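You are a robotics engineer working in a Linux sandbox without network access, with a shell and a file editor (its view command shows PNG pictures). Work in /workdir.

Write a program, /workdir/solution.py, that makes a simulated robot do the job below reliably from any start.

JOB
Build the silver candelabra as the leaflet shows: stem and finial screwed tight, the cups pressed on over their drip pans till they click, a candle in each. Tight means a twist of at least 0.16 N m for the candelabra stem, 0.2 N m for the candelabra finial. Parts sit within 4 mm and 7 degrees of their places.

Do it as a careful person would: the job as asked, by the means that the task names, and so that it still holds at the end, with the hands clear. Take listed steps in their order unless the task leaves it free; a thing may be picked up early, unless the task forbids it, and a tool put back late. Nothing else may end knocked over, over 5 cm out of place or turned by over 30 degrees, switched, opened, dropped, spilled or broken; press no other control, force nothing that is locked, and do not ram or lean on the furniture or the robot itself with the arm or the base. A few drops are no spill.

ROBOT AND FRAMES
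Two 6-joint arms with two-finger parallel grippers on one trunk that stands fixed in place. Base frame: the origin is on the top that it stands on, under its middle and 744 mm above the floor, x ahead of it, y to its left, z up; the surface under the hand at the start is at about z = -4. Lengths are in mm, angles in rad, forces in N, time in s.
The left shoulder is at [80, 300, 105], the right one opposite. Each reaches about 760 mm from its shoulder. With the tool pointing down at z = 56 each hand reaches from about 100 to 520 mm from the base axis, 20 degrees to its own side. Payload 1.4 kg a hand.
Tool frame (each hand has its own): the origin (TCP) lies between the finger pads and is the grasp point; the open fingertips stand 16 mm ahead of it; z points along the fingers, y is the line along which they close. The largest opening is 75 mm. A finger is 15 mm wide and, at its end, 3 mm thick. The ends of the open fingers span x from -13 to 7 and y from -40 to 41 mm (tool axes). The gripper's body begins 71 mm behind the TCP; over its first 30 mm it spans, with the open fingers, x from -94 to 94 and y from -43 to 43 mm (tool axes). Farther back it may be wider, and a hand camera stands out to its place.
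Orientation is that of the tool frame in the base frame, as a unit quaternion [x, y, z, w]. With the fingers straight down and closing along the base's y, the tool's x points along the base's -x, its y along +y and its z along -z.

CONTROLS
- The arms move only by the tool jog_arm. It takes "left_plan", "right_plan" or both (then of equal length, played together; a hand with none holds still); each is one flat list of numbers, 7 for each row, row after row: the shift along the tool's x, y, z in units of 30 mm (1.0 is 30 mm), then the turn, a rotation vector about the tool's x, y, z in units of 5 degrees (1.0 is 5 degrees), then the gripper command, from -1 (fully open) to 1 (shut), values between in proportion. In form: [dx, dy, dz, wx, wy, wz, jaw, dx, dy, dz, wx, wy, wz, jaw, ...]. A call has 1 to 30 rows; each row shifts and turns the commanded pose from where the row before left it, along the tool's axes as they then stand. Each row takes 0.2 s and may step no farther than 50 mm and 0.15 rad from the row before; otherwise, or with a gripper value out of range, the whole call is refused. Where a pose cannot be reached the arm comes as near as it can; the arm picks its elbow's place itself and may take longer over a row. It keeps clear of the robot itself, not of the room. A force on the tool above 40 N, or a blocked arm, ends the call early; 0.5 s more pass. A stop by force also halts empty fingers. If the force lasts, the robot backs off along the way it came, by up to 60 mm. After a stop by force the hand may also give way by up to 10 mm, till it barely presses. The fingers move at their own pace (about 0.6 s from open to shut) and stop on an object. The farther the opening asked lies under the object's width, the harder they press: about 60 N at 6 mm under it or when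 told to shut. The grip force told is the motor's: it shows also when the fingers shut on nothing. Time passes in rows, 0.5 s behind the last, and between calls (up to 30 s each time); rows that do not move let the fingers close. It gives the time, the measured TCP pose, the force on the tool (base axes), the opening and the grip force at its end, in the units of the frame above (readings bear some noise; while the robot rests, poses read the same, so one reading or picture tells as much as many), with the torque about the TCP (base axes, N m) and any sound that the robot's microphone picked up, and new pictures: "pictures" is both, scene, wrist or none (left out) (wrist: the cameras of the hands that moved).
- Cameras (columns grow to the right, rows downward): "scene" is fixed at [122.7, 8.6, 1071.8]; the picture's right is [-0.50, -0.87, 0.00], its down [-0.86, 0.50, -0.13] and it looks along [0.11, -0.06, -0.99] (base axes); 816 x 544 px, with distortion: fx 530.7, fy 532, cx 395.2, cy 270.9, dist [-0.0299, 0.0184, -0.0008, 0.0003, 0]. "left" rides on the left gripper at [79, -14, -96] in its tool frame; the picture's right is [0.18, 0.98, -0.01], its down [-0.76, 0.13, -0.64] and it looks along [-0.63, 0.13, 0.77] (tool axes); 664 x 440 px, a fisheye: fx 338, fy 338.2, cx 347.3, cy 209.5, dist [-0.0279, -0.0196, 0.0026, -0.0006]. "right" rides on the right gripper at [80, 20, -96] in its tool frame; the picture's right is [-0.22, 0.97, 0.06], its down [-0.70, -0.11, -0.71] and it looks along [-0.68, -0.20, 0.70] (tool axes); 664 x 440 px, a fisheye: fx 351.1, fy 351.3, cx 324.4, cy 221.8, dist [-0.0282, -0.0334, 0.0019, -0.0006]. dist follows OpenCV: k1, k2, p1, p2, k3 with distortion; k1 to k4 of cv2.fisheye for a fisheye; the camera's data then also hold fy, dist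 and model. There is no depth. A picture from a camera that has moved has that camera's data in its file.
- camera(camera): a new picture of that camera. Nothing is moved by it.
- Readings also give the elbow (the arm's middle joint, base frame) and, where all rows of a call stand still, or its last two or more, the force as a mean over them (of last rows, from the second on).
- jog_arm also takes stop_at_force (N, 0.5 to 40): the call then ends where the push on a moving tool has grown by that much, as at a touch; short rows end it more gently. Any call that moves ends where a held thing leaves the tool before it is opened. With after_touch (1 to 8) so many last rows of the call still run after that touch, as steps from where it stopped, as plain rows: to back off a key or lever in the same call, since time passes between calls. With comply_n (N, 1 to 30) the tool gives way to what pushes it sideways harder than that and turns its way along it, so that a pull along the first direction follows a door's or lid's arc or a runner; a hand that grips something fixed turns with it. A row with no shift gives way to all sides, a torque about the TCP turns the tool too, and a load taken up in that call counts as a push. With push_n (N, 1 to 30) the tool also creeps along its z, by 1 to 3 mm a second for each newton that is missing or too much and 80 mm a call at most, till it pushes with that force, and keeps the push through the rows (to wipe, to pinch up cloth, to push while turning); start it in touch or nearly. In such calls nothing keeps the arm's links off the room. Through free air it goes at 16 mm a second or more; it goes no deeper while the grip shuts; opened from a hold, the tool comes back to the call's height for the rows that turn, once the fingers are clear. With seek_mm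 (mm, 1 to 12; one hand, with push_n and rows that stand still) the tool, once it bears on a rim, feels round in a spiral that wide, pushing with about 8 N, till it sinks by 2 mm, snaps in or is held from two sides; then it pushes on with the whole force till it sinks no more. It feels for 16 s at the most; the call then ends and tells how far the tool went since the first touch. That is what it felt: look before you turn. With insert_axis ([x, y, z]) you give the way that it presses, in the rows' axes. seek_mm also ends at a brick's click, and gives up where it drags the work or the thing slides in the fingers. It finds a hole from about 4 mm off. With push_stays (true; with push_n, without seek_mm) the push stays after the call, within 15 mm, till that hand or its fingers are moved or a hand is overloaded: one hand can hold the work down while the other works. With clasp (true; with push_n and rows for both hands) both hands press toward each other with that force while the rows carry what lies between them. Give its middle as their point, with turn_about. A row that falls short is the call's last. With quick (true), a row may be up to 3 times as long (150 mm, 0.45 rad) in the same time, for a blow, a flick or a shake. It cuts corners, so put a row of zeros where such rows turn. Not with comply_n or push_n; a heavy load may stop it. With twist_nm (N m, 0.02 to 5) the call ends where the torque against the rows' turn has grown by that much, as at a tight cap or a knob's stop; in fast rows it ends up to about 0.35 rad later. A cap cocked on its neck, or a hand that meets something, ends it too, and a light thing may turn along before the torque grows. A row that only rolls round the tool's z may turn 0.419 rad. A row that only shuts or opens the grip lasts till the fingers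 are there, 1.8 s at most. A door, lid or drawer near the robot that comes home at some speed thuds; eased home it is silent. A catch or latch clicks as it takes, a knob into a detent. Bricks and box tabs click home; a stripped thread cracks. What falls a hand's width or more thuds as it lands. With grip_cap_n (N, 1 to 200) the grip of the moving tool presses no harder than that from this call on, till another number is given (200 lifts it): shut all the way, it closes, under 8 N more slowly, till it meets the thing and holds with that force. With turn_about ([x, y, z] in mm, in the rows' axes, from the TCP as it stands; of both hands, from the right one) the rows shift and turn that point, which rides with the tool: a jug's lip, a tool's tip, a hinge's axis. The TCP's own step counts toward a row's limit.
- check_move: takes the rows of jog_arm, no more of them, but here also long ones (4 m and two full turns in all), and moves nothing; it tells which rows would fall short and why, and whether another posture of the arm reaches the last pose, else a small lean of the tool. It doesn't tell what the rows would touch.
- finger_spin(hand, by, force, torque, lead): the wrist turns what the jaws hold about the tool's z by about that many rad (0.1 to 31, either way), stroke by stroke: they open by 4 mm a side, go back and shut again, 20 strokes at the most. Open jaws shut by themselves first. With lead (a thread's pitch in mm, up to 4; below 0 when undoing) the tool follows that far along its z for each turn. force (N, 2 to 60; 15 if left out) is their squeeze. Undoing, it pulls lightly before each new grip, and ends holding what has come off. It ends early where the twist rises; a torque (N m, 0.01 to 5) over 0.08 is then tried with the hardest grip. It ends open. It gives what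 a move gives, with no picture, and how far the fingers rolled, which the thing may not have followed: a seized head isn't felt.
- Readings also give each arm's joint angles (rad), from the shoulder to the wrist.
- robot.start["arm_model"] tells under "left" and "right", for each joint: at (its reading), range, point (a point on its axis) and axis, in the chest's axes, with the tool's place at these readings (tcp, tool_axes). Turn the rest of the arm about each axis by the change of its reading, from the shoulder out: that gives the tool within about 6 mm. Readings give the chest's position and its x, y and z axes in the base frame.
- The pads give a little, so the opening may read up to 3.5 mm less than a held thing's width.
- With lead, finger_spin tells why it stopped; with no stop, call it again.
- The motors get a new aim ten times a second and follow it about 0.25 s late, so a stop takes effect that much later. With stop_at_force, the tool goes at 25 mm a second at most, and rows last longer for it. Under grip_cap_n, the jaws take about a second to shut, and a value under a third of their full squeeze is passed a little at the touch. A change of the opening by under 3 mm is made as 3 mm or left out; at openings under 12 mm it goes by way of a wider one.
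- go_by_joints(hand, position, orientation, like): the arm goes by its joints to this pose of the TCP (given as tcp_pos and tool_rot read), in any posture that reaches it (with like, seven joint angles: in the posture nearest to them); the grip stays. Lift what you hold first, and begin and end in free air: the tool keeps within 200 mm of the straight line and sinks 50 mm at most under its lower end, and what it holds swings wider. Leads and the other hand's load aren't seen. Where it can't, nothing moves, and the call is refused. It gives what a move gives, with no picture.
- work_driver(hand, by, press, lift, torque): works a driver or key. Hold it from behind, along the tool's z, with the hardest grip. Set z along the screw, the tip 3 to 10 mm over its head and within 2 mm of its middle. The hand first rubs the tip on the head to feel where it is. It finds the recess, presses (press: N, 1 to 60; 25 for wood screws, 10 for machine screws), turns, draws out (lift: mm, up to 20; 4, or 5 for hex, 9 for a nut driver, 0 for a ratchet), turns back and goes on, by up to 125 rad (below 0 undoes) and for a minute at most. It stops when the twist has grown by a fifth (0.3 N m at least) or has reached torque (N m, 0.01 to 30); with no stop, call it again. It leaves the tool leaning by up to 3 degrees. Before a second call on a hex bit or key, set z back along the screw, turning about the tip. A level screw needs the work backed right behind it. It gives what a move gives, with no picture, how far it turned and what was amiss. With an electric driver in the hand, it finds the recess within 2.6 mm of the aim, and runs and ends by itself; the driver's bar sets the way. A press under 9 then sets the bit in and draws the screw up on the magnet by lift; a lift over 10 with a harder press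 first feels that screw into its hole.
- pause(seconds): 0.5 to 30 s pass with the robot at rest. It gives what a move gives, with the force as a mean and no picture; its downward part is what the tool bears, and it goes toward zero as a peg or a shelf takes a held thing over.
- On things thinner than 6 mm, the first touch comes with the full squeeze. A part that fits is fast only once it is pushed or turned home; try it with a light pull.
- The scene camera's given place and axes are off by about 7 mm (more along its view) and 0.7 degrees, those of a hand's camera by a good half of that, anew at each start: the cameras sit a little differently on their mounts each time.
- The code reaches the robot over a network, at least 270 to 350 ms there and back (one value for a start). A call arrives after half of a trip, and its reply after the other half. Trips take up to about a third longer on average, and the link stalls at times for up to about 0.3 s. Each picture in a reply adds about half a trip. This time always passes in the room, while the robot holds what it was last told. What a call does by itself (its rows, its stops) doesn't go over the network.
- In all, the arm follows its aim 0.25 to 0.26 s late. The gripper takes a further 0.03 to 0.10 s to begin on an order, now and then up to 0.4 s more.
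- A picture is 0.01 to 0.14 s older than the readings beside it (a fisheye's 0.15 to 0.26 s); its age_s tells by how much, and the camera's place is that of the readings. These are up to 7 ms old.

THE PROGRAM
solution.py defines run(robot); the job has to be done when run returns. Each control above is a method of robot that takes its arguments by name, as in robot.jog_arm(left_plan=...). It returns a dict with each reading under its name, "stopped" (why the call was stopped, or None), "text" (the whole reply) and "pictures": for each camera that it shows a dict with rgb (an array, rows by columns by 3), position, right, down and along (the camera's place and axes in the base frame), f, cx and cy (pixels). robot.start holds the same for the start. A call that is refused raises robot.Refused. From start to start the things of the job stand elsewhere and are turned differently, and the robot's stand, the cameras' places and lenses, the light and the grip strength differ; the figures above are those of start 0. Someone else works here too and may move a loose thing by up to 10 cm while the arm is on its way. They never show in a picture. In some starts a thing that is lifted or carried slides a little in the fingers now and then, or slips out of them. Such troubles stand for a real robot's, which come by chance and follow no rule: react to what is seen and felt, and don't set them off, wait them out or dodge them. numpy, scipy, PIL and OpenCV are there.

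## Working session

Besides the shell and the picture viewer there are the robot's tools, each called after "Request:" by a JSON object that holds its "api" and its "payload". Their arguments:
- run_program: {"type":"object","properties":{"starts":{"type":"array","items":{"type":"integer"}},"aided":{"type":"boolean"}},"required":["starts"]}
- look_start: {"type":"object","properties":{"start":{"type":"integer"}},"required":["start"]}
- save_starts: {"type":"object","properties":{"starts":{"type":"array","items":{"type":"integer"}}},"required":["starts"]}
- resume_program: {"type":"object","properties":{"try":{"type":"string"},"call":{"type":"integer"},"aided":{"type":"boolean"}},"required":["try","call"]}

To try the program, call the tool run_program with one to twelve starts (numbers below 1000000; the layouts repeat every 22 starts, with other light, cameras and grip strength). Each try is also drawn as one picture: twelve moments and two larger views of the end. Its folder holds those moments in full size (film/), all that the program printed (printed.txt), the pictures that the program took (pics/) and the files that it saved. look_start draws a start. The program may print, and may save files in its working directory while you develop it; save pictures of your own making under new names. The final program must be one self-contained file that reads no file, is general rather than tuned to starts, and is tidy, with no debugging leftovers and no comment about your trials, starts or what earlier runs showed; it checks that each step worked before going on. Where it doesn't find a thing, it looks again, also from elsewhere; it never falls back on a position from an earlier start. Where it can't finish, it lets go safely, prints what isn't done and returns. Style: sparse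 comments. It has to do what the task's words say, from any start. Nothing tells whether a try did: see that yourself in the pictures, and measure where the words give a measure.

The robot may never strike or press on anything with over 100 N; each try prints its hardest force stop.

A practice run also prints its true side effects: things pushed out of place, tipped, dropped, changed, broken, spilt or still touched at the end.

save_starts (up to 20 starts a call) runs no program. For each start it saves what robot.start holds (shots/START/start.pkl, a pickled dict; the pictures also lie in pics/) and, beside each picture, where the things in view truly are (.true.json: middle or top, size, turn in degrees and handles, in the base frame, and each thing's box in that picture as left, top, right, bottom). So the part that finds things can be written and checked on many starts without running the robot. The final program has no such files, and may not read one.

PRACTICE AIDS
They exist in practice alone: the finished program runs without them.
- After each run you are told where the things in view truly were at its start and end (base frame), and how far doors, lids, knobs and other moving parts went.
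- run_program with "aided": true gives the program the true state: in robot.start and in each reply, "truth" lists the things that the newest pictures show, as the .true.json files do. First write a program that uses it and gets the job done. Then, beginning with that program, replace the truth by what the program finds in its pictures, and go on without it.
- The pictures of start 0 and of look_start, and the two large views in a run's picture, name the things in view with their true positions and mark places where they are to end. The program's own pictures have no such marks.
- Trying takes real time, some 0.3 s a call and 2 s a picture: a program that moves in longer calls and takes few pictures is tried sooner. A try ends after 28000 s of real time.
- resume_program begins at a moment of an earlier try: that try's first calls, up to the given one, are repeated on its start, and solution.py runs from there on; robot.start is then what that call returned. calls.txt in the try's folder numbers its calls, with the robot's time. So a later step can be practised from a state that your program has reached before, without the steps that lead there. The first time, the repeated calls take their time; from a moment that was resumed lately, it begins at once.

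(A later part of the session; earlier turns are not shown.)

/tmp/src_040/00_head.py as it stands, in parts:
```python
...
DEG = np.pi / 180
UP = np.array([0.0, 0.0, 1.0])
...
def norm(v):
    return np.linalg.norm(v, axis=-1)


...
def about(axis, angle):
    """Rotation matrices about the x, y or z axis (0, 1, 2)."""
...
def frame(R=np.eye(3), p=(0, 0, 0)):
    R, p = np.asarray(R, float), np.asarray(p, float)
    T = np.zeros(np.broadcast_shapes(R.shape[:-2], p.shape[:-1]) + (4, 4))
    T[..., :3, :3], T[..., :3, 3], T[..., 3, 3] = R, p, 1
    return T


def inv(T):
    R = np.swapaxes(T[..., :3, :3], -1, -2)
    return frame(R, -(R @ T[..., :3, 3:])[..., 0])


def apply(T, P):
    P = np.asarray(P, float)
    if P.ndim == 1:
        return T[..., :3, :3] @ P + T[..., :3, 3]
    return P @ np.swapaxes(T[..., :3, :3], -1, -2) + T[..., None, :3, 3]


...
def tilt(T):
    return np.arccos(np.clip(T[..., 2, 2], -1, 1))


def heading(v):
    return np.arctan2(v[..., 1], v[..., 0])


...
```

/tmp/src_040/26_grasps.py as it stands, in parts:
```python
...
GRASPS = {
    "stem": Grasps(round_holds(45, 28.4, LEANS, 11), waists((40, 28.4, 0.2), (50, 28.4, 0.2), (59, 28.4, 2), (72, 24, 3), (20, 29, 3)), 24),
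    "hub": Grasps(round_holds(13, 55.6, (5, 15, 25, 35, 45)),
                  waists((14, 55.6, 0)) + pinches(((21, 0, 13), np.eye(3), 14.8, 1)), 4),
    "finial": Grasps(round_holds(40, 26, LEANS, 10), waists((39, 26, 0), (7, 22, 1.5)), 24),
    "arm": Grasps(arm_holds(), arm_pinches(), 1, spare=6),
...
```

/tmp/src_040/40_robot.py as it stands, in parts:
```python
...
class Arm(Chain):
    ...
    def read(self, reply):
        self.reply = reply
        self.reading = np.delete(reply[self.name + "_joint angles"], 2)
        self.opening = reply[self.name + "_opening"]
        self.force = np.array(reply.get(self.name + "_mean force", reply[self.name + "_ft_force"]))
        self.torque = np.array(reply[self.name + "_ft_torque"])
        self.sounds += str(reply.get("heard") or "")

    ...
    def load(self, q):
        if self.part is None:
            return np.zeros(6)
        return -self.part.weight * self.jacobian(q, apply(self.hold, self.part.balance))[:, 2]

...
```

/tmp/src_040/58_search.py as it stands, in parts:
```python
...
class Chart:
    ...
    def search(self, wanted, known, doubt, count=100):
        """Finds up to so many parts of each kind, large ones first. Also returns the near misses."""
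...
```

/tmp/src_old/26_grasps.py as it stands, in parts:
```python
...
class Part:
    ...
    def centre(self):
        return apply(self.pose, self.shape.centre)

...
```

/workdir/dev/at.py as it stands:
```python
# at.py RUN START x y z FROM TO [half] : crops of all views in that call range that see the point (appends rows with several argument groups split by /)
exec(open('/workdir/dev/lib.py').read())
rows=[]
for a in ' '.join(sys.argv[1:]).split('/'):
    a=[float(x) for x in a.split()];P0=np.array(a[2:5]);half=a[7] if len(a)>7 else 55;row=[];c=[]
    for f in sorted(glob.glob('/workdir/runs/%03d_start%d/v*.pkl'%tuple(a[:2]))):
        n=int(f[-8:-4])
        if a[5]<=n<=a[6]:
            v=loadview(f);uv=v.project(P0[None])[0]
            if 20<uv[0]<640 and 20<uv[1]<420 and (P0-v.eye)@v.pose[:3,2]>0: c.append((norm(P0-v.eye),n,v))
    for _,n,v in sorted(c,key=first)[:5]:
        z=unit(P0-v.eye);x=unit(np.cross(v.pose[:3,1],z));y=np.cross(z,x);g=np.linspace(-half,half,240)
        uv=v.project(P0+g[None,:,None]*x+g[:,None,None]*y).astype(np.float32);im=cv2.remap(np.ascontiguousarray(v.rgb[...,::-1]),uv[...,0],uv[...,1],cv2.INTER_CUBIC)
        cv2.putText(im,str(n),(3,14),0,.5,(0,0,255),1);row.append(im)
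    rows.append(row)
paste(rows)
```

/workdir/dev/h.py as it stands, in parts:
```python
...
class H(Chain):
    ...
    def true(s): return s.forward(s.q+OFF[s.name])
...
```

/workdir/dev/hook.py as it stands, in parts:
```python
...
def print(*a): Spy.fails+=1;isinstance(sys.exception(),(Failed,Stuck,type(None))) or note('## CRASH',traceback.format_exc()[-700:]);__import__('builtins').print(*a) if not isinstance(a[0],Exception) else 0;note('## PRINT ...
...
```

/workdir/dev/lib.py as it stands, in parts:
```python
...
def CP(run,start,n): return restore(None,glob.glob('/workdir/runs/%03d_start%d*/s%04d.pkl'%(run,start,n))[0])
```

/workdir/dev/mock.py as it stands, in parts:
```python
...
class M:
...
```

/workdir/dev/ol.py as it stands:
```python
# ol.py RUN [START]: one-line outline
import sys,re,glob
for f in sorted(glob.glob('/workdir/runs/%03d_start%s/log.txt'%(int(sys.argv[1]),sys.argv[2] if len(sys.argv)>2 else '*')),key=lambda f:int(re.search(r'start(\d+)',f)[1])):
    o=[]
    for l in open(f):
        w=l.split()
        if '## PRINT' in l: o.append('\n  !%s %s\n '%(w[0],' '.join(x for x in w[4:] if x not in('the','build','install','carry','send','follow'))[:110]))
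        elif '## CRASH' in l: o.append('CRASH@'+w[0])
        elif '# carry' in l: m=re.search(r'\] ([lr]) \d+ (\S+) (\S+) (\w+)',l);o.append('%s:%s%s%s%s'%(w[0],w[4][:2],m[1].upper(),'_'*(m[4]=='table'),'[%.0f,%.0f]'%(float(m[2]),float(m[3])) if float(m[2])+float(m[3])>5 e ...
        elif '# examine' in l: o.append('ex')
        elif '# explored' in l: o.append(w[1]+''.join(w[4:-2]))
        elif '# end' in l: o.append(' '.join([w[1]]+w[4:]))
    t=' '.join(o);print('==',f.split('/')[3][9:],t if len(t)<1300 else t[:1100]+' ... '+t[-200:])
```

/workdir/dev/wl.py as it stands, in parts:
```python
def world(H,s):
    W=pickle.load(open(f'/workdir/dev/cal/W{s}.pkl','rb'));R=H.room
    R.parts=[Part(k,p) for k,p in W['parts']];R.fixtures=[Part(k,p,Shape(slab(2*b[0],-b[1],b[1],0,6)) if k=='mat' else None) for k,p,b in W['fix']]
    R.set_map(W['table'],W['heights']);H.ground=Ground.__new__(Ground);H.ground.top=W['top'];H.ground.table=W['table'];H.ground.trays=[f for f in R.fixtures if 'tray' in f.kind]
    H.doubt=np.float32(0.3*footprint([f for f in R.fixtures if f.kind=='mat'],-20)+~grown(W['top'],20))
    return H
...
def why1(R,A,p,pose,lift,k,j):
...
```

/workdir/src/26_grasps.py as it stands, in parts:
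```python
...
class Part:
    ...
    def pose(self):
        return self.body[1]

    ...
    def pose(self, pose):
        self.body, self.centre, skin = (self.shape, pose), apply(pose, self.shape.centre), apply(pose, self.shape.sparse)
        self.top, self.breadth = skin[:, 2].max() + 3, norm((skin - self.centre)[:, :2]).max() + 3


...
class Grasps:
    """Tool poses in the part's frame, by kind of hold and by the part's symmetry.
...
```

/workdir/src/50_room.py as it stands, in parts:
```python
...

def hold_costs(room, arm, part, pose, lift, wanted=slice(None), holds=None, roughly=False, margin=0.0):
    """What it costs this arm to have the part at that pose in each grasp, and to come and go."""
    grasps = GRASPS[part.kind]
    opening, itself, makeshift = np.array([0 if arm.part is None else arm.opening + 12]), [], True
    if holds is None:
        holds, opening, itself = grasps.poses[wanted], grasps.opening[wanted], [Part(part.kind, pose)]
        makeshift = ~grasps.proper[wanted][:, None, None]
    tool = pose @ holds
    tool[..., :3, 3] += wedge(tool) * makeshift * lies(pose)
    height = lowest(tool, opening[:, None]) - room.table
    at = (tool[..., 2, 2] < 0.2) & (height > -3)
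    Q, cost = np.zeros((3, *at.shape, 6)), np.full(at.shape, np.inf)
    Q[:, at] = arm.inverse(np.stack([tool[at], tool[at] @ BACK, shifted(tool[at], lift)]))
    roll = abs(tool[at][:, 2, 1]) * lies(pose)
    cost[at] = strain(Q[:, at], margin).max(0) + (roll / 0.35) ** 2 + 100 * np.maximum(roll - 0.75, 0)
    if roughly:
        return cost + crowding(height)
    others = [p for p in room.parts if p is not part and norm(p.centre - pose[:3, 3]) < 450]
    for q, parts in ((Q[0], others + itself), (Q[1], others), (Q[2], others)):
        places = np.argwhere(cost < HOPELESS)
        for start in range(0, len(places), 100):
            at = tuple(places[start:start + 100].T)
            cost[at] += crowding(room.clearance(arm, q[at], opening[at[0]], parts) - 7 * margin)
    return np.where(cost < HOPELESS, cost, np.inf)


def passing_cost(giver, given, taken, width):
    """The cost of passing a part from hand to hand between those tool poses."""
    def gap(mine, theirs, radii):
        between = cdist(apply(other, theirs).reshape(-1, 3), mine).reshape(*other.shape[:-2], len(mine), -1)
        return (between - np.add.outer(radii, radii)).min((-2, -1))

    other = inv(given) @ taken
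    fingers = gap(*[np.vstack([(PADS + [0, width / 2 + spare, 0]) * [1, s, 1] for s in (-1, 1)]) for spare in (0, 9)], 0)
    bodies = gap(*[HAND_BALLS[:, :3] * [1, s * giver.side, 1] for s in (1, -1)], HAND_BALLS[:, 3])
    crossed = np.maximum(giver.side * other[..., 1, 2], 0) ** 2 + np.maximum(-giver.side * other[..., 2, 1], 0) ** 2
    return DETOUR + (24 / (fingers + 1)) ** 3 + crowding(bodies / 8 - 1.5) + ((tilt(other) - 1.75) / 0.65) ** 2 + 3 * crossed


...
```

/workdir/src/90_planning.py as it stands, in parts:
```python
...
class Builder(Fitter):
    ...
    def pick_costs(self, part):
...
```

```bash
cd /workdir; export OMP_NUM_THREADS=1; ls -d runs/*_start{15,37,59,81,103} ; python3 dev/ol.py 036 103 | cut -c1-300;  python3 dev/ol.py 035 81 | cut -c1-300; grep -h "carry\|T cand.* arm\|loose\|pull\|PRINT\|!!" runs/036_start103/log.txt | cut -c1-190 | head -40
```

```text
runs/024_start15
runs/025_start15
runs/027_start15
runs/032_start37
runs/034_start59
runs/035_start81
runs/036_start103
== 103 t225{} ex 112:arL_ 
  !115 arm is gone mr set_aside pick take_hold
  ex 133:arL_[9,2] 
  !172 arm sticks mr set_aside pick
  188:arL_[9,5] 
  !228 arm sticks mr set_aside pick
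  242:arL_[9,6] 
  !245 arm is gone mr set_aside pick take_hold
  ex 263:arL_[10,6] 
  !271 arm is gone mr set_aside set_down put_down reach move check_hold
  t714 real 906 busy 705 cpu 81 mem 379
== 81 t233{} 103:stR_ 119:stR 321:huR ex 367:fiL_ 383:fiR 519:arL ex 571:arR[10,3] 
  !592 arm sticks pick
  607:arR[10,3] 
  !625 arm sticks pick
  640:arL_ 672:arR[9,3] 
  !691 arm sticks pick
  708:arR[10,3] 
  !728 arm sticks pick
  745:arR[9,3] 
  !758 arm is gone pick take_hold
  ex 780:arR[5,3] 
  !801 arm sticks pick
  816:arR[6,3] 
  !834 arm sticks pick
  t2182 real 2735 busy 2165 cpu 322 mem 371
112 t271 # carry arm [462. 180.  31.] l 193 1.7 0.3 table [ 244. -140.    2.] lean 60
115 t279 ## PRINT the arm is gone build mr set_aside carry pick take_hold
133 t317 # carry arm [441. 205.  36.] l 4734 8.9 2.4 table [ 231. -155.    2.] lean 54
141 t337 # work loose
146 t354 l pull 3 [470.1 219.3  61.5] lag [ 1.1 -1.8  0.1 -2.5 -1.9  0.2] F [ 2.5  3.1 -2.1] [ 7  2 -1] o 7.0
147 t355    T candelabra arm [430.0, 212.0, 32.0] yaw 7.0 tilt 3 d [-11.3   6.7  -4. ]
148 t359 l pull 6 [471.4 218.6  63.4] lag [ 1.  -2.8  0.4 -3.7 -3.8  0.6] F [ 3.1  3.6 -4.3] [21 -2  1] o 7.0
149 t360    T candelabra arm [430.0, 212.0, 32.0] yaw 7.0 tilt 3 d [-11.3   6.7  -4. ]
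150 t364 l pull 9 [470.8 218.7  63.2] lag [ 1.3 -3.4 -0.7 -3.1 -4.8  1.1] F [ 4.   2.4 -6.4] [21 -2  2] o 7.0
151 t365    T candelabra arm [430.0, 212.0, 32.0] yaw 7.0 tilt 4 d [-11.3   6.7  -4. ]
152 t368 l pull 12 [471.4 218.2  64.8] lag [ 1.2 -4.4 -0.4 -4.2 -6.5  1.3] F [ 5.3  3.7 -9.9] [17 -8  4] o 7.0
153 t370    T candelabra arm [430.0, 212.0, 32.0] yaw 7.0 tilt 4 d [-11.3   6.7  -4. ]
154 t373 l pull 15 [471.2 218.3  65.7] lag [ 1.2 -5.  -0.9 -4.4 -8.2  1.7] F [  7.    4.4 -12.1] [20 -2  4] o 7.0
155 t374    T candelabra arm [430.0, 212.0, 32.0] yaw 7.0 tilt 4 d [-11.3   6.7  -4. ]
156 t378 l pull 18 [471.6 218.4  67.3] lag [ 1.3 -6.1 -0.6 -5.5 -9.7  1.8] F [  6.3   4.3 -14. ] [20 -1 12] o 7.0
157 t379    T candelabra arm [430.0, 212.0, 32.0] yaw 7.0 tilt 4 d [-11.3   6.7  -4. ]
158 t383 l pull 21 [471.8 217.9  69.1] lag [  1.3  -6.5  -1.3  -5.3 -11.3   2.1] F [  6.5   5.1 -16.8] [22 -5  3] o 7.0
159 t384    T candelabra arm [429.0, 212.0, 32.0] yaw 7.0 tilt 4 d [-12.3   6.7  -4. ]
160 t387 l pull 24 [471.8 218.5  70.6] lag [  1.7  -7.2  -1.9  -5.4 -12.2   2.4] F [  9.7   4.  -19.8] [10  2 -4] o 7.0
161 t388    T candelabra arm [429.0, 212.0, 33.0] yaw 7.0 tilt 4 d [-12.3   6.7  -3. ]
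162 t392 l pull 27 [470.8 218.2  75.6] lag [  1.9  -7.5  -2.1  -6.2 -13.3   2.1] F [  8.7   5.6 -20.3] [ 7  5 -1] o 6.8
163 t393    T candelabra arm [428.0, 212.0, 36.0] yaw 7.0 tilt 4 d [-13.3   6.7  -0. ]
172 t412 ## PRINT the arm sticks build mr set_aside carry pick
188 t449 # carry arm [441. 205.  36.] l 1846 9.3 5.3 table [ 228. -168.    2.] lean 45
197 t472 # work loose
202 t489 l pull 3 [404.8 212.6  55. ] lag [ 1.3 -1.1  0.2 -6.  -2.   0.5] F [0.1 6.2 0.9] [ 4 50 -9] o 10.5
203 t490    T candelabra arm [420.0, 220.0, 33.0] yaw 9.0 tilt 6 d [-21.3  14.7  -3. ]
204 t494 l pull 6 [405.4 213.1  56. ] lag [ 1.4 -2.1  0.2 -8.2 -3.6  1.1] F [-0.4  5.6 -0.8] [19 63 -6] o 10.2
205 t495    T candelabra arm [420.0, 220.0, 33.0] yaw 9.0 tilt 6 d [-21.3  14.7  -3. ]
206 t498 l pull 9 [405.6 213.7  56.9] lag [ 1.6 -2.6 -0.6 -9.2 -5.2  1.1] F [ 0.7  5.5 -3.5] [23 55  5] o 10.0
207 t499    T candelabra arm [420.0, 220.0, 33.0] yaw 9.0 tilt 6 d [-21.3  14.7  -3. ]
208 t503 l pull 12 [407.1 214.4  59.9] lag [ 1.8 -2.8 -1.5 -9.8 -6.5  1.3] F [-1.   6.5 -5.4] [20 42 20] o 9.2
209 t504    T candelabra arm [421.0, 220.0, 33.0] yaw 9.0 tilt 7 d [-20.3  14.7  -3. ]
210 t508 l pull 15 [407.9 215.3  61.7] lag [  1.9  -3.7  -1.3 -12.1  -8.3   1.7] F [-0.3  7.8 -8. ] [17 47 19] o 8.5
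211 t509    T candelabra arm [421.0, 220.0, 33.0] yaw 9.0 tilt 7 d [-20.3  14.7  -3. ]
212 t512 l pull 18 [408.4 216.2  63.3] lag [  2.   -3.9  -2.2 -13.1 -10.2   1.7] F [ 0.1  8.5 -8.9] [12 52 27] o 8.0
213 t513    T candelabra arm [421.0, 220.0, 33.0] yaw 9.0 tilt 7 d [-20.3  14.7  -3. ]
214 t517 l pull 21 [409.5 217.1  65.5] lag [  2.   -4.   -3.1 -13.9 -12.3   1.9] F [ -0.5   9.2 -12.5] [21 53 22] o 7.8
215 t518    T candelabra arm [421.0, 220.0, 34.0] yaw 9.0 tilt 8 d [-20.3  14.7  -2. ]
216 t522 l pull 24 [410.8 218.1  66.6] lag [  2.3  -5.   -3.3 -15.4 -13.5   3. ] F [ -2.4  10.4 -12.8] [22 46 20] o 7.5
```

```bash
cd /workdir; export OMP_NUM_THREADS=1; grep -h "carry\|T cand.* arm\|loose\|PRINT\|!!\|hold\|picked" runs/036_start103/log.txt | cut -c1-150 | tail -14; python3 dev/at.py 36 103 450 195 30 100 275 100; cp /tmp/m.png /tmp/m1.png; python3 dev/at.py 36 103 225 170 30 10 275 90; python3 - <<'E'
import cv2,numpy as np
a,b=cv2.imread('/tmp/m1.png'),cv2.imread('/tmp/m.png');print(a.shape,b.shape)
w=max(a.shape[1],b.shape[1]);cv2.imwrite('/tmp/m.png',cv2.resize(np.vstack([np.pad(i,((0,0),(0,w-i.shape[1]),(0,0))) for i in(a,b)]),None,fx=1.3,fy=1.3))
import json,glob
for f in glob.glob('/workdir/shots/15/pics/*scene*.true.json'):
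    for t in json.load(open(f)):
        if 'arm' in t['name']: print({k:v for k,v in t.items() if k!='box'})
E
```

```text
215 t518    T candelabra arm [421.0, 220.0, 34.0] yaw 9.0 tilt 8 d [-20.3  14.7  -2. ]
217 t523    T candelabra arm [422.0, 220.0, 34.0] yaw 9.0 tilt 8 d [-19.3  14.7  -2. ]
219 t527    T candelabra arm [422.0, 220.0, 34.0] yaw 8.0 tilt 8 d [-19.3  14.7  -2. ]
228 t546 ## PRINT the arm sticks build mr set_aside carry pick
242 t578 # carry arm [441. 205.  36.] l 4985 8.9 6.1 table [ 160. -164.    2.] lean 45
245 t587    take_hold l arm 0.04 [-2.9 -1.3 -0.1] [0.2 0.6 0.5]
245 t587 ## PRINT the arm is gone build mr set_aside carry pick take_hold
263 t624 # carry arm [430. 218.  37.] l 4694 9.8 6.3 table [ 151. -181.    2.] lean 54
266 t634    take_hold l arm 0.28 [ 1.8 -2.4  0.8] [ 1.  -0.   1.6]
270 t642    hold l arm 0.23 [-0.2  1.6  0.6] [-3.1 -1.  -3.6]
270 t642    picked 7.2
270 t642    T candelabra arm [421.0, 219.0, 50.0] yaw 9.0 tilt 9 d [-5.8  4.3 -3.7]
271 t647 !! {'stopped': 'stopped in row 10 (left hand): the held thing left the tool; the commanded pose is now the measured one', 'stopped in row 10 
271 t647 ## PRINT the arm is gone build mr set_aside carry set_down put_down reach move follow send send check_hold
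(240, 1200, 3) (240, 1200, 3)Traceback (most recent call last):
  File "<stdin>", line 7, in <module>
TypeError: string indices must be integers, not 'str'
```

View /tmp/m.png

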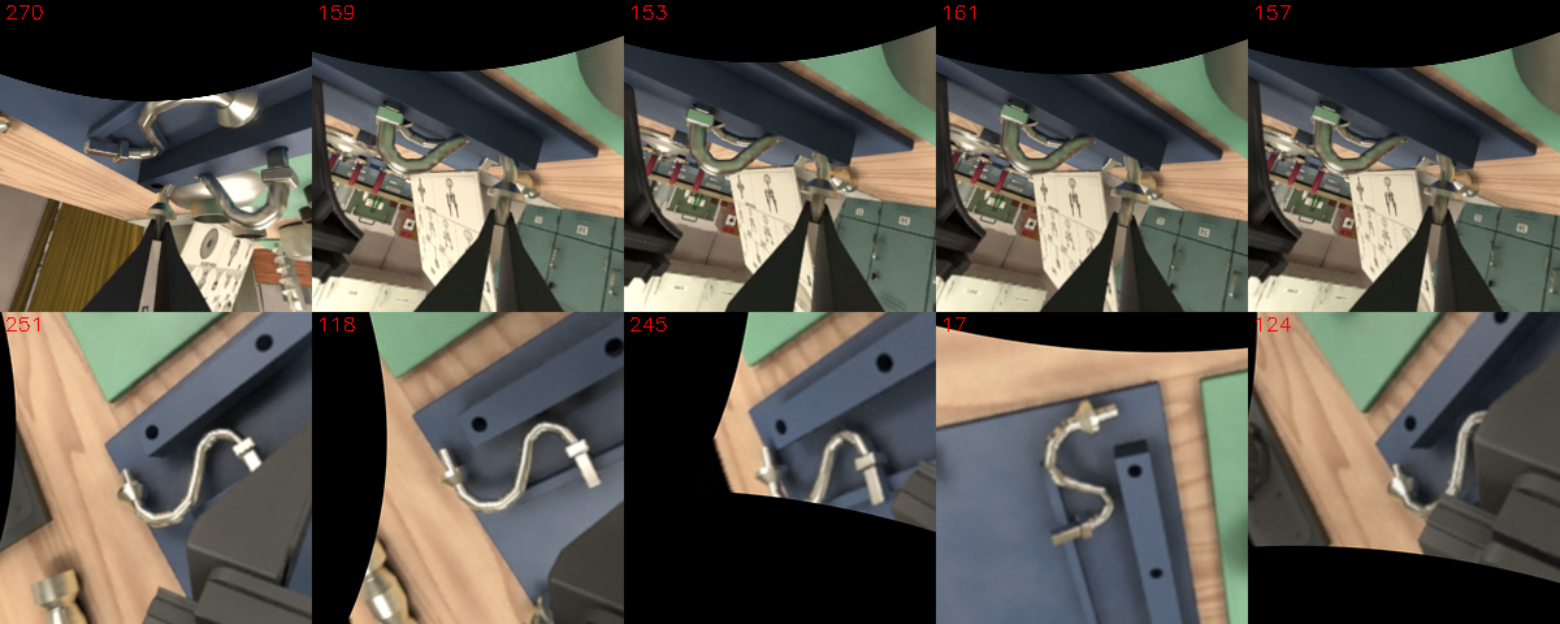

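```bash
cd /workdir; export OMP_NUM_THREADS=1; cat > /tmp/t.py <<'E'
exec(open('/workdir/dev/mock.py').read().split("if __name__")[0])
import json
def rel(B):
    T=[t for t in B.room.fixtures if t.kind=='arm tray'][0];print('tray',T.pose[:3,3],heading(T.pose[:,0])/DEG)
    for p in B.room.parts:
        if p.kind=='arm' and p.centre[0]>400 and p.centre[1]>100:
            r=inv(T.pose)@p.pose;print('  ',r[:3,3],Rotation.from_matrix(r[:3,:3]).as_euler('ZYX')/DEG,'low',apply(r,(55.8,0,-9.1)),'spike',apply(r,(75,0,30)),'plug',apply(r,(0,0,-19)))
B=world(Builder(M()),15);rel(B)
for a in((36,103,133),(36,103,263),(35,81,571),(35,81,780)):
    try: rel(CP(*a)[0])
    except Exception as e: print(a,e)
d=json.load(open(glob.glob('/workdir/shots/15/pics/*scene*.true.json')[0]))
for t in [v for v in d.values() if isinstance(v,list)][0]:
    if 'arm' in t['name'] or 'tray' in t['name']: print({k:v for k,v in t.items() if k!='box'})
p=[p for p in B.room.parts if p.kind=='arm' and tilt(p.pose)<.3][0];G=GRASPS['arm']
B.room.parts=[x for x in B.room.parts if x is p or norm(x.centre-p.centre)>60]
for a in (0,1):
  c=B.pick_costs(p)[a,:,0]
  for k in np.argsort(c)[:5]: print('%.1f'%c[k],G.proper[k],apply(G.poses[k,0],12*UP).round(),end='');why1(B.room,B.arms[a],p,p.pose,130*UP,k,0)
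E
python3 /tmp/t.py
```

```text
tray [366.71 107.41  -5.63] 2.776283962240568
   [124.12  51.4   18.16] [-169.6    -6.09  102.07] low [71.36 32.67 25.98] spike [44.82 66.67 19.89] plug [127.89  33.21  22.11]
   [74.22 34.98 26.63] [55.74 -1.69  0.24] low [105.74  81.32  19.18] spike [116.03  96.14  58.83] plug [74.47 35.49  7.64]
tray [364.74 107.33  -4.89] 2.832357839323983
   [125.84  51.09  18.03] [-169.74   -5.61  104.54] low [72.98 32.57 25.76] spike [46.5  66.24 17.87] plug [129.57  33.08  22.78]
   [40.68 92.35 33.66] [2.6  3.84 0.77] low [95.68 94.97 20.84] spike [117.46  95.44  58.56] plug [39.4  92.55 14.7 ]
tray [364.74 107.33  -4.89] 2.832357839323983
   [125.84  51.09  18.03] [-169.74   -5.61  104.54] low [72.98 32.57 25.76] spike [46.5  66.24 17.87] plug [129.57  33.08  22.78]
   [ 29.56 103.15  39.06] [ 5.01  9.76 -1.87] low [ 82.83 107.53  20.63] spike [108.17 111.04  55.89] plug [ 26.41 102.25  20.34]
tray [366.32 107.35  -5.34] 2.6285239956562267
   [124.72  51.51  17.63] [-169.32   -5.93  103.79] low [72.03 32.58 25.55] spike [45.28 66.17 18.26] plug [128.6   33.46  22.14]
   [39.61 92.56 32.42] [ 2.23  3.17 -0.31] low [94.78 94.66 20.25] spike [116.08  95.71  58.23] plug [38.56 92.42 13.45]
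tray [366.32 107.35  -5.34] 2.6285239956562267
   [124.72  51.51  17.63] [-169.32   -5.93  103.79] low [72.03 32.58 25.55] spike [45.28 66.17 18.26] plug [128.6   33.46  22.14]
   [32.37 72.66 36.71] [-0.93  5.72  1.11] low [86.99 71.95 22.1 ] spike [109.97  70.82  59.08] plug [30.49 73.05 17.81]
{'name': 'candelabra arm', 'centre': [235.0, 160.0, 12.0], 'size': [92.0, 22.0, 60.0], 'yaw': -179.0, 'tilt': 109, 'foot_top_z': [-12.0, 36.0]}
{'name': 'candelabra arm', 'centre': [212.0, 21.0, 8.0], 'size': [92.0, 22.0, 60.0], 'yaw': 107.0, 'tilt': 75, 'foot_top_z': [-10.0, 27.0]}
{'name': 'candelabra arm', 'centre': [439.0, 167.0, 11.0], 'size': [92.0, 22.0, 60.0], 'yaw': -166.0, 'tilt': 105, 'foot_top_z': [-12.0, 34.0]}
{'name': 'candelabra arm', 'centre': [435.0, 207.0, 32.0], 'size': [92.0, 22.0, 60.0], 'yaw': 6.0, 'tilt': 2, 'foot_top_z': [0.0, 63.0]}
0.1 True [31.  1. 10.]     l 237 tilt39 roll27 ['map 2.2 s0.0', 'map 6.1 s0.0', 'foot 9.0 s0.0'] [ 0.27  0.14  2.15  0.24  1.25 -1.22]
0.4 True [31.  2. 11.]     l 233 tilt39 roll27 ['map 2.2 s0.0', 'map 6.1 s0.0', 'foot 9.0 s0.0'] [ 0.27  0.13  2.15  0.25  1.25 -1.22]
3.8 True [30.  3. 10.]     l 193 tilt60 roll39 ['mat 1.4 s0.0', 'mat 5.1 s0.0', 'foot 9.0 s0.0'] [ 0.42  0.06  2.56 -0.52  1.64 -0.77]
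3.9 True [31.  1.  9.]     l 197 tilt60 roll39 ['itself 0.9 s0.0', 'mat 5.0 s0.0', 'foot 9.0 s0.0'] [ 0.42  0.07  2.55 -0.53  1.64 -0.77]
5.5 True [38.  2.  3.]     l 473 tilt39 roll27 ['map -0.1 s0.0', 'map 6.1 s0.0', 'foot 9.0 s0.0'] [ 0.26  0.15  2.17  0.22  1.26 -1.24]
28.0 False [13.  0. 23.]     r 1764 tilt46 roll-10 ['itself 2.8 s0.0', 'foot 9.0 s0.0', 'foot 9.0 s0.0'] [ 0.89  0.74  1.28  0.32  1.57 -0.23]
28.0 False [13. -0. 23.]     r 1803 tilt55 roll10 ['itself 2.6 s0.0', 'arm tray 7.9 s0.0', 'foot 9.0 s0.0'] [0.79 0.68 1.47 0.05 1.3  0.02]
28.6 False [13.  0. 23.]     r 1763 tilt55 roll-10 ['itself 2.6 s0.0', 'arm tray 6.9 s0.0', 'foot 9.0 s0.0'] [ 0.87  0.65  1.53 -0.    1.53 -0.24]
28.8 False [33.  0.  6.]     r 2399 tilt50 roll7 ['itself 1.0 s0.0', 'arm tray 7.8 s0.0', 'foot 9.0 s0.0'] [0.84 0.81 1.25 0.22 1.46 0.06]
28.8 False [74.  0. 33.]     r 4573 tilt65 roll1 ['arm tray 0.9 s0.0', 'arm tray 4.1 s0.0', 'foot 9.0 s0.0'] [ 0.89  0.81  1.34 -0.13  1.61  0.03]
```

```bash
cd /workdir; export OMP_NUM_THREADS=1; cat > /tmp/t.py <<'E'
exec(open('/workdir/dev/mock.py').read().split("if __name__")[0])
s=open('/workdir/src/50_room.py').read();s=s[s.index('def hold_costs'):s.index('def passing_cost')].replace('(roll / 0.35) ** 2 + 100 * np.maximum(roll - 0.75, 0)','roll**2');exec(s)
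wedge=lambda T:0*T[...,:3,1]
rng=np.random.default_rng(0)
L=np.array([(0,-16),(0,-6),(0,10),(3, 16.6), (11, 22.8), (22, 20.8), (30.6, 9.2), (42.2, -5), (55.8, -9.1),(68.4, -4.1), (75, 5.6),(75,28),(75,37)])
H=[]
for i in range(60000):
    j=rng.choice([0,2,3,4,5,6,7,8,9,11]);d=L[j+1]-L[j];x,z=L[j]+rng.random()*d
    R=about(1,np.arctan2(d[0],d[1]))@about(2,rng.uniform(0,6.283))@about(0,rng.uniform(-.15,.15))@about(1,rng.uniform(0,6.283))
    H.append((frame(R,(x,0,z))@frame(p=(0,0,3.5-16)),7.2,0))
GRASPS['arm']=G=Grasps(H[:1],H[1:],1)
def show(B,p):
    R=B.room;A=B.arms[1]
    c=hold_costs(R,A,p,p.pose,14*UP)[:,0]
    for k in list(np.argsort(c)[:12]):
        print('%.1f'%c[k],apply(G.poses[k,0],12.5*UP).round(),end='');why1(R,A,p,p.pose,14*UP,k,0)
for n in(931,960):
  B,_=CP(40,174,n);show(B,[p for p in B.room.parts if p.kind=='arm' and not p.placed][0]);print()
B=world(Builder(M()),1);B.room.parts=[p for p in B.room.parts if p.kind!='hub']
for p in B.room.parts:
    if p.centre[0]>660 and p.kind=='arm': show(B,p)
E
python3 /tmp/t.py
```

```text
1.6 [ 1.  0. 12.]     r 48980 tilt38 roll35 ['arm tray 0.5 s0.0', 'arm 7.7 s0.0', 'arm 4.4 s0.0'] [-0.52  1.08  0.79  0.66  1.82  1.5 ]
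1.7 [ 1.  0. 11.]     r 14825 tilt40 roll35 ['arm tray 0.5 s0.0', 'map 7.6 s0.0', 'map 3.8 s0.0'] [-0.51  1.07  0.81  0.64  1.86  1.47]
1.8 [ 0.  0. 11.]     r 29956 tilt51 roll-51 ['itself 0.6 s0.0', 'arm 6.6 s0.0', 'arm tray 4.5 s0.0'] [-0.52  0.87  1.37  0.04  1.35 -1.76]
1.8 [ 0.  0. 11.]     r 6676 tilt51 roll-51 ['arm tray 0.6 s0.0', 'arm 4.8 s0.0', 'arm tray 4.5 s0.0'] [-0.46  0.89  1.36  0.02  1.56 -1.66]
1.9 [ 0.  0. 11.]     r 46442 tilt43 roll40 ['arm tray 0.4 s0.0', 'foot 9.0 s0.0', 'map 6.4 s0.0'] [-0.54  0.97  1.04  0.41  1.77  1.43]
1.9 [ 0.  0. 10.]     r 21201 tilt53 roll-53 ['arm tray 0.6 s0.0', 'arm 6.1 s0.0', 'arm tray 4.4 s0.0'] [-0.53  0.87  1.41 -0.02  1.32 -1.75]
1.9 [ 0.  0. 11.]     r 1798 tilt36 roll34 ['itself 0.3 s0.0', 'arm 7.0 s0.0', 'arm 3.1 s0.0'] [-0.52  1.12  0.7   0.75  1.81  1.58]
2.0 [ 2.  0. 13.]     r 49226 tilt40 roll39 ['itself 0.3 s0.0', 'map 7.2 s0.0', 'map 3.5 s0.0'] [-0.51  1.02  0.93  0.55  1.84  1.63]
2.1 [ 2.  0. 14.]     r 46511 tilt47 roll-46 ['arm tray 0.4 s0.0', 'arm 6.6 s0.0', 'arm tray 5.0 s0.0'] [-0.47  0.91  1.26  0.18  1.49 -1.73]
2.1 [ 1.  0. 12.]     r 24137 tilt42 roll39 ['arm tray 0.3 s0.0', 'map 6.5 s0.0', 'map 2.6 s0.0'] [-0.5   1.02  0.94  0.54  1.91  1.59]
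2.2 [ 1.  0. 12.]     r 57675 tilt52 roll-52 ['itself 0.3 s0.0', 'arm 6.1 s0.0', 'arm tray 5.2 s0.0'] [-0.49  0.88  1.37  0.02  1.46 -1.62]
3.2 [ 1.  0. 11.]     r 57419 tilt46 roll44 ['arm tray 0.2 s0.0', 'arm 8.9 s0.0', 'map 6.4 s0.0'] [-0.53  0.93  1.16  0.27  1.77  1.47]

0.6 [ 9.  0. 21.]     r 1306 tilt53 roll-39 ['arm tray 1.7 s0.0', 'arm tray 6.4 s0.0', 'map 3.7 s0.0'] [-0.46  1.04  1.01  0.2   1.54 -0.96]
0.7 [ 8.  0. 20.]     r 35941 tilt48 roll-29 ['arm tray 1.3 s0.0', 'arm tray 6.7 s0.0', 'arm 2.3 s0.0'] [-0.52  1.15  0.69  0.53  1.3  -0.99]
0.8 [10.  0. 22.]     r 12401 tilt52 roll-42 ['arm tray 1.5 s0.0', 'arm 6.9 s0.0', 'map 4.0 s0.0'] [-0.47  1.03  1.03  0.19  1.49 -1.09]
1.1 [ 9.  0. 22.]     r 59670 tilt53 roll-44 ['map 1.4 s0.0', 'arm 4.9 s0.0', 'map 1.7 s0.0'] [-0.42  1.05  0.99  0.19  1.68 -0.97]
1.1 [ 3.  0. 16.]     r 32674 tilt43 roll43 ['itself 1.1 s0.0', 'map 8.1 s0.0', 'map 2.8 s0.0'] [-0.54  1.04  0.96  0.42  1.73  1.73]
1.3 [ 6.  0. 19.]     r 11036 tilt43 roll42 ['arm tray 1.1 s0.2', 'arm tray 7.3 s0.2', 'map 3.2 s0.2'] [-0.53  1.03  0.99  0.4   1.73  1.91]
1.3 [ 6.  0. 19.]     r 15239 tilt39 roll36 ['itself 1.0 s0.2', 'arm tray 6.9 s0.2', 'arm tray 3.7 s0.2'] [-0.57  1.09  0.85  0.53  1.56  1.92]
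1.4 [ 9.  0. 21.]     r 38437 tilt48 roll46 ['arm tray 1.4 s0.4', 'arm tray 5.5 s0.5', 'map 2.8 s0.4'] [-0.51  0.98  1.16  0.19  1.75  1.97]
1.4 [ 9.  0. 21.]     r 25928 tilt44 roll39 ['arm tray 1.2 s0.4', 'arm tray 5.2 s0.4', 'arm tray 3.0 s0.4'] [-0.57  1.03  1.04  0.32  1.55  1.97]
1.5 [11.  0. 22.]     r 25242 tilt52 roll-29 ['arm tray 0.5 s0.0', 'arm tray 5.1 s0.0', 'arm tray 2.8 s0.0'] [-0.52  1.08  0.89  0.32  1.33 -0.89]
1.5 [ 2.  0. 15.]     r 18387 tilt48 roll48 ['itself 0.9 s0.0', 'map 5.5 s0.0', 'map 2.0 s0.0'] [-0.51  0.99  1.09  0.27  1.84  1.69]
1.5 [ 9.  0. 21.]     r 59282 tilt53 roll-41 ['arm tray 0.7 s0.0', 'arm tray 5.7 s0.0', 'arm tray 3.0 s0.0'] [-0.5   1.02  1.05  0.19  1.37 -1.15]

14.3 [67.  0. -5.]     r 39927 tilt63 roll-63 ['arm tray -0.9 s0.3', 'arm tray 3.3 s0.0', 'arm tray 1.8 s0.4'] [-0.52  1.39  0.52  0.13  1.64 -1.55]
15.2 [66.  0. -5.]     r 36261 tilt63 roll-62 ['arm tray -1.0 s0.0', 'arm tray 2.9 s0.0', 'arm tray 1.5 s0.1'] [-0.55  1.35  0.59  0.1   1.5  -1.45]
16.0 [61.  0. -7.]     r 30797 tilt61 roll60 ['arm tray -0.9 s0.0', 'map 2.2 s0.0', 'arm tray 0.3 s0.1'] [-0.59  1.33  0.6   0.18  1.85  1.64]
17.8 [63.  0. -6.]     r 5401 tilt60 roll60 ['arm tray -1.1 s0.1', 'map 0.7 s0.1', 'arm tray 1.4 s0.1'] [-0.57  1.34  0.6   0.19  1.94  1.88]
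18.5 [69.  0. -3.]     r 41557 tilt66 roll-64 ['arm tray -1.2 s0.7', 'arm tray 1.9 s0.0', 'arm tray 1.2 s0.8'] [-0.51  1.44  0.46  0.1   1.7  -1.37]
18.9 [69.  0. -4.]     r 48478 tilt58 roll57 ['arm tray -1.1 s0.9', 'arm tray 1.8 s0.2', 'arm tray 1.1 s1.4'] [-0.58  1.4   0.45  0.31  1.85  1.91]
19.0 [62.  0. -7.]     r 30564 tilt60 roll60 ['arm tray -1.3 s0.1', 'arm tray 1.7 s0.1', 'arm tray 1.1 s0.1'] [-0.58  1.31  0.65  0.15  1.88  1.87]
19.8 [63.  0. -6.]     r 30160 tilt57 roll56 ['arm tray -1.3 s0.7', 'arm tray 2.6 s0.0', 'arm tray 1.1 s1.1'] [-0.6   1.38  0.46  0.32  1.79  1.84]
20.7 [60.  0. -8.]     r 2572 tilt58 roll58 ['arm tray -1.4 s0.6', 'map 2.2 s0.3', 'arm tray 1.9 s0.9'] [-0.56  1.37  0.49  0.31  1.97  1.93]
22.7 [61.  0. -7.]     r 17813 tilt66 roll-65 ['arm tray -1.6 s0.3', 'arm tray 2.2 s0.0', 'arm tray 1.4 s0.3'] [-0.5   1.41  0.52  0.08  1.76 -1.36]
24.4 [71.  0. -1.]     r 41870 tilt63 roll62 ['arm tray -1.6 s0.0', 'arm tray 0.8 s0.0', 'arm tray 0.4 s0.0'] [-0.6   1.34  0.65  0.06  1.77  1.79]
25.0 [64.  0. -6.]     r 8352 tilt62 roll-58 ['arm tray -1.7 s0.4', 'arm tray 2.5 s0.0', 'arm tray 0.6 s0.8'] [-0.56  1.38  0.49  0.2   1.48 -1.35]
```

```bash
cd /workdir; export OMP_NUM_THREADS=1; python3 - <<'E'
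import glob,re
for f in sorted(glob.glob('runs/03[6-9]*/log.txt')+glob.glob('runs/04*/log.txt')):
    L=open(f).read().split('\n')
    for i,l in enumerate(L):
        m=re.search(r'carry arm (\[.*?\]) [lr] (\d+) (\S+)',l)
        if m and int(m[2])>=1200:
            nx=next((x for x in L[i+1:] if 'PRINT' in x or '# carry' in x or '# seated' in x or '# passed' in x),'')
            k=int(m[2])-1200;print(f[5:-8],l.split()[0],m[1],'st',k//560,'roll',(10,40,65,90,115,140,170)[k%560//80],m[3],'|',nx[nx.find('#'):][:70])
E
grep -n "def gaps" -A6 src/*.py | cut -c1-200
```

```text
036_start103 133 [441. 205.  36.] st 6 roll 65 8.9 | ## PRINT the arm sticks build mr set_aside carry pick
036_start103 188 [441. 205.  36.] st 1 roll 40 9.3 | ## PRINT the arm sticks build mr set_aside carry pick
036_start103 242 [441. 205.  36.] st 6 roll 140 8.9 | ## PRINT the arm is gone build mr set_aside carry pick take_hold
036_start103 263 [430. 218.  37.] st 6 roll 40 9.8 | ## PRINT the arm is gone build mr set_aside carry set_down put_down re
036_start89 232 [ 163. -296.    4.] st 6 roll 65 6.0 | # carry cup [ 729. -592.    8.] l 0 inf 0.0 table [141. -29.  -5.] lea
037_start114 738 [471.  88.   9.] st 6 roll 90 2.9 | # carry arm [88. 96.  3.] r 1043 2.3 3.9 seat [324. -97. 135.] lean 59
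037_start115 601 [424. -34.  11.] st 6 roll 90 4.4 | # carry arm [91. 98. 11.] l 111 0.2 0.4 seat [ 260. -119.  141.] lean 
037_start115 683 [160. 211.  20.] st 4 roll 65 3.5 | # carry arm [683. 326.  40.] l 781 0.2 0.0 table [524.  31.  21.] lean
037_start116 494 [ 241. -169.    5.] st 1 roll 115 3.1 | ## PRINT the arm is gone build install carry pick take_hold
037_start116 521 [ 173. -142.    9.] st 6 roll 90 3.0 | # carry arm [553. 164.   7.] l 588 0.5 0.8 seat [ 392. -289.  136.] le
037_start117 543 [193. 151.  13.] st 6 roll 65 4.4 | # carry arm [129. -91.   6.] r 4864 3.1 0.1 table [ 95. 151.  18.] lea
037_start117 574 [129. -91.   6.] st 6 roll 90 3.1 | # carry arm [ 98. 109.   7.] l 1064 6.9 5.2 seat [ 296. -182.  139.] l
037_start119 702 [379.  -2.  22.] st 6 roll 90 3.1 | # carry arm [ 256. -193.    7.] r 107 0.4 0.7 seat [ 330. -360.  141.]
037_start119 936 [578. 347.  10.] st 1 roll 115 3.6 | # carry arm [323. -88.  18.] l 4865 2.3 2.4 table [ 210. -195.   20.] 
037_start119 956 [323. -88.  18.] st 6 roll 90 2.3 | # carry arm [ 248. -198.    7.] r 107 0.6 0.7 seat [ 330. -361.  141.]
037_start121 476 [553. 162.  11.] st 2 roll 65 4.7 | # carry arm [169. -79.   6.] r 107 0.6 0.7 seat [ 363. -132.  139.] le
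039_start134 141 [472. 168.  17.] st 6 roll 90 2.3 | # passed 8.0
039_start136 219 [454. 213.  15.] st 0 roll 90 2.9 | # passed 8.6
039_start139 211 [115. -82.   7.] st 6 roll 90 2.7 | # carry arm [495. 208.  16.] l 4866 2.1 4.3 table 0.26899363422032424
039_start139 232 [495. 208.  16.] st 6 roll 90 2.1 | ## PRINT the other hand misses the arm build mr hand_over
039_start141 103 [152.  43.   8.] st 0 roll 90 2.8 | # carry arm [ 457. -223.   10.] r 4865 2.1 6.9 table 2.844012143077543
039_start141 119 [ 457. -223.   10.] st 6 roll 90 2.1 | # passed 7.8
039_start144 216 [208. 195.   7.] st 0 roll 65 3.4 | # carry pan [ 386. -432.   16.] l 0 inf 7.7 table 0.13378065425908997
039_start145 103 [337.  54.  16.] st 6 roll 90 2.2 | # passed 7.7
039_start152 112 [ 663. -641.   11.] st 6 roll 40 14.8 | ## PRINT the arm is gone build mr set_aside carry pick take_hold
039_start152 142 [ 670. -648.    8.] st 1 roll 65 13.5 | # carry arm [558. -35.   6.] l 802 3.0 7.3 table 0.4712950683273902
039_start152 217 [522.  -4.   8.] st 6 roll 90 3.2 | # carry arm [572. 156.   5.] l 803 6.5 6.0 table 0.420469807198954
039_start153 103 [316.  35.  20.] st 6 roll 90 2.4 | # passed 7.7
039_start153 210 [  75. -116.    8.] st 6 roll 90 2.6 | # passed 8.0
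040_start165 610 [553. 162.  10.] st 6 roll 65 3.5 | # passed 8.5
040_start168 527 [162. 289.   3.] st 5 roll 90 3.4 | # passed 7.8
040_start174 541 [ 546. -628.   14.] st 6 roll 90 2.4 | # carry arm [ 216. -516.    4.] r 189 0.3 0.3 seat [ 370. -339.  136.]
040_start174 931 [ 665. -639.   11.] st 0 roll 140 10.0 | ## PRINT the arm is gone build install carry pick take_hold
040_start174 960 [ 684. -645.   10.] st 0 roll 40 12.1 | ## PRINT the arm is gone build install carry pick take_hold
040_start174 996 [ 692. -644.    8.] st 2 roll 140 20.0 | ## PRINT the arm is gone build install carry pick take_hold
src/58_search.py:110:def gaps(part, other):
src/58_search.py-111-    return other.shape.distance(apply(inv(other.pose) @ part.pose, part.shape.sparse))
src/58_search.py-112-
src/58_search.py-113-
src/58_search.py-114-def lustre(view, P):
src/58_search.py-115-    """Polished silver shows more edges than what is around it, and is bright somewhere. Under 0 it is doubtful."""
src/58_search.py-116-    uv, energy, light = view.project(P[None]), view.tensor()[..., 0], tones(view)[..., 0]
```

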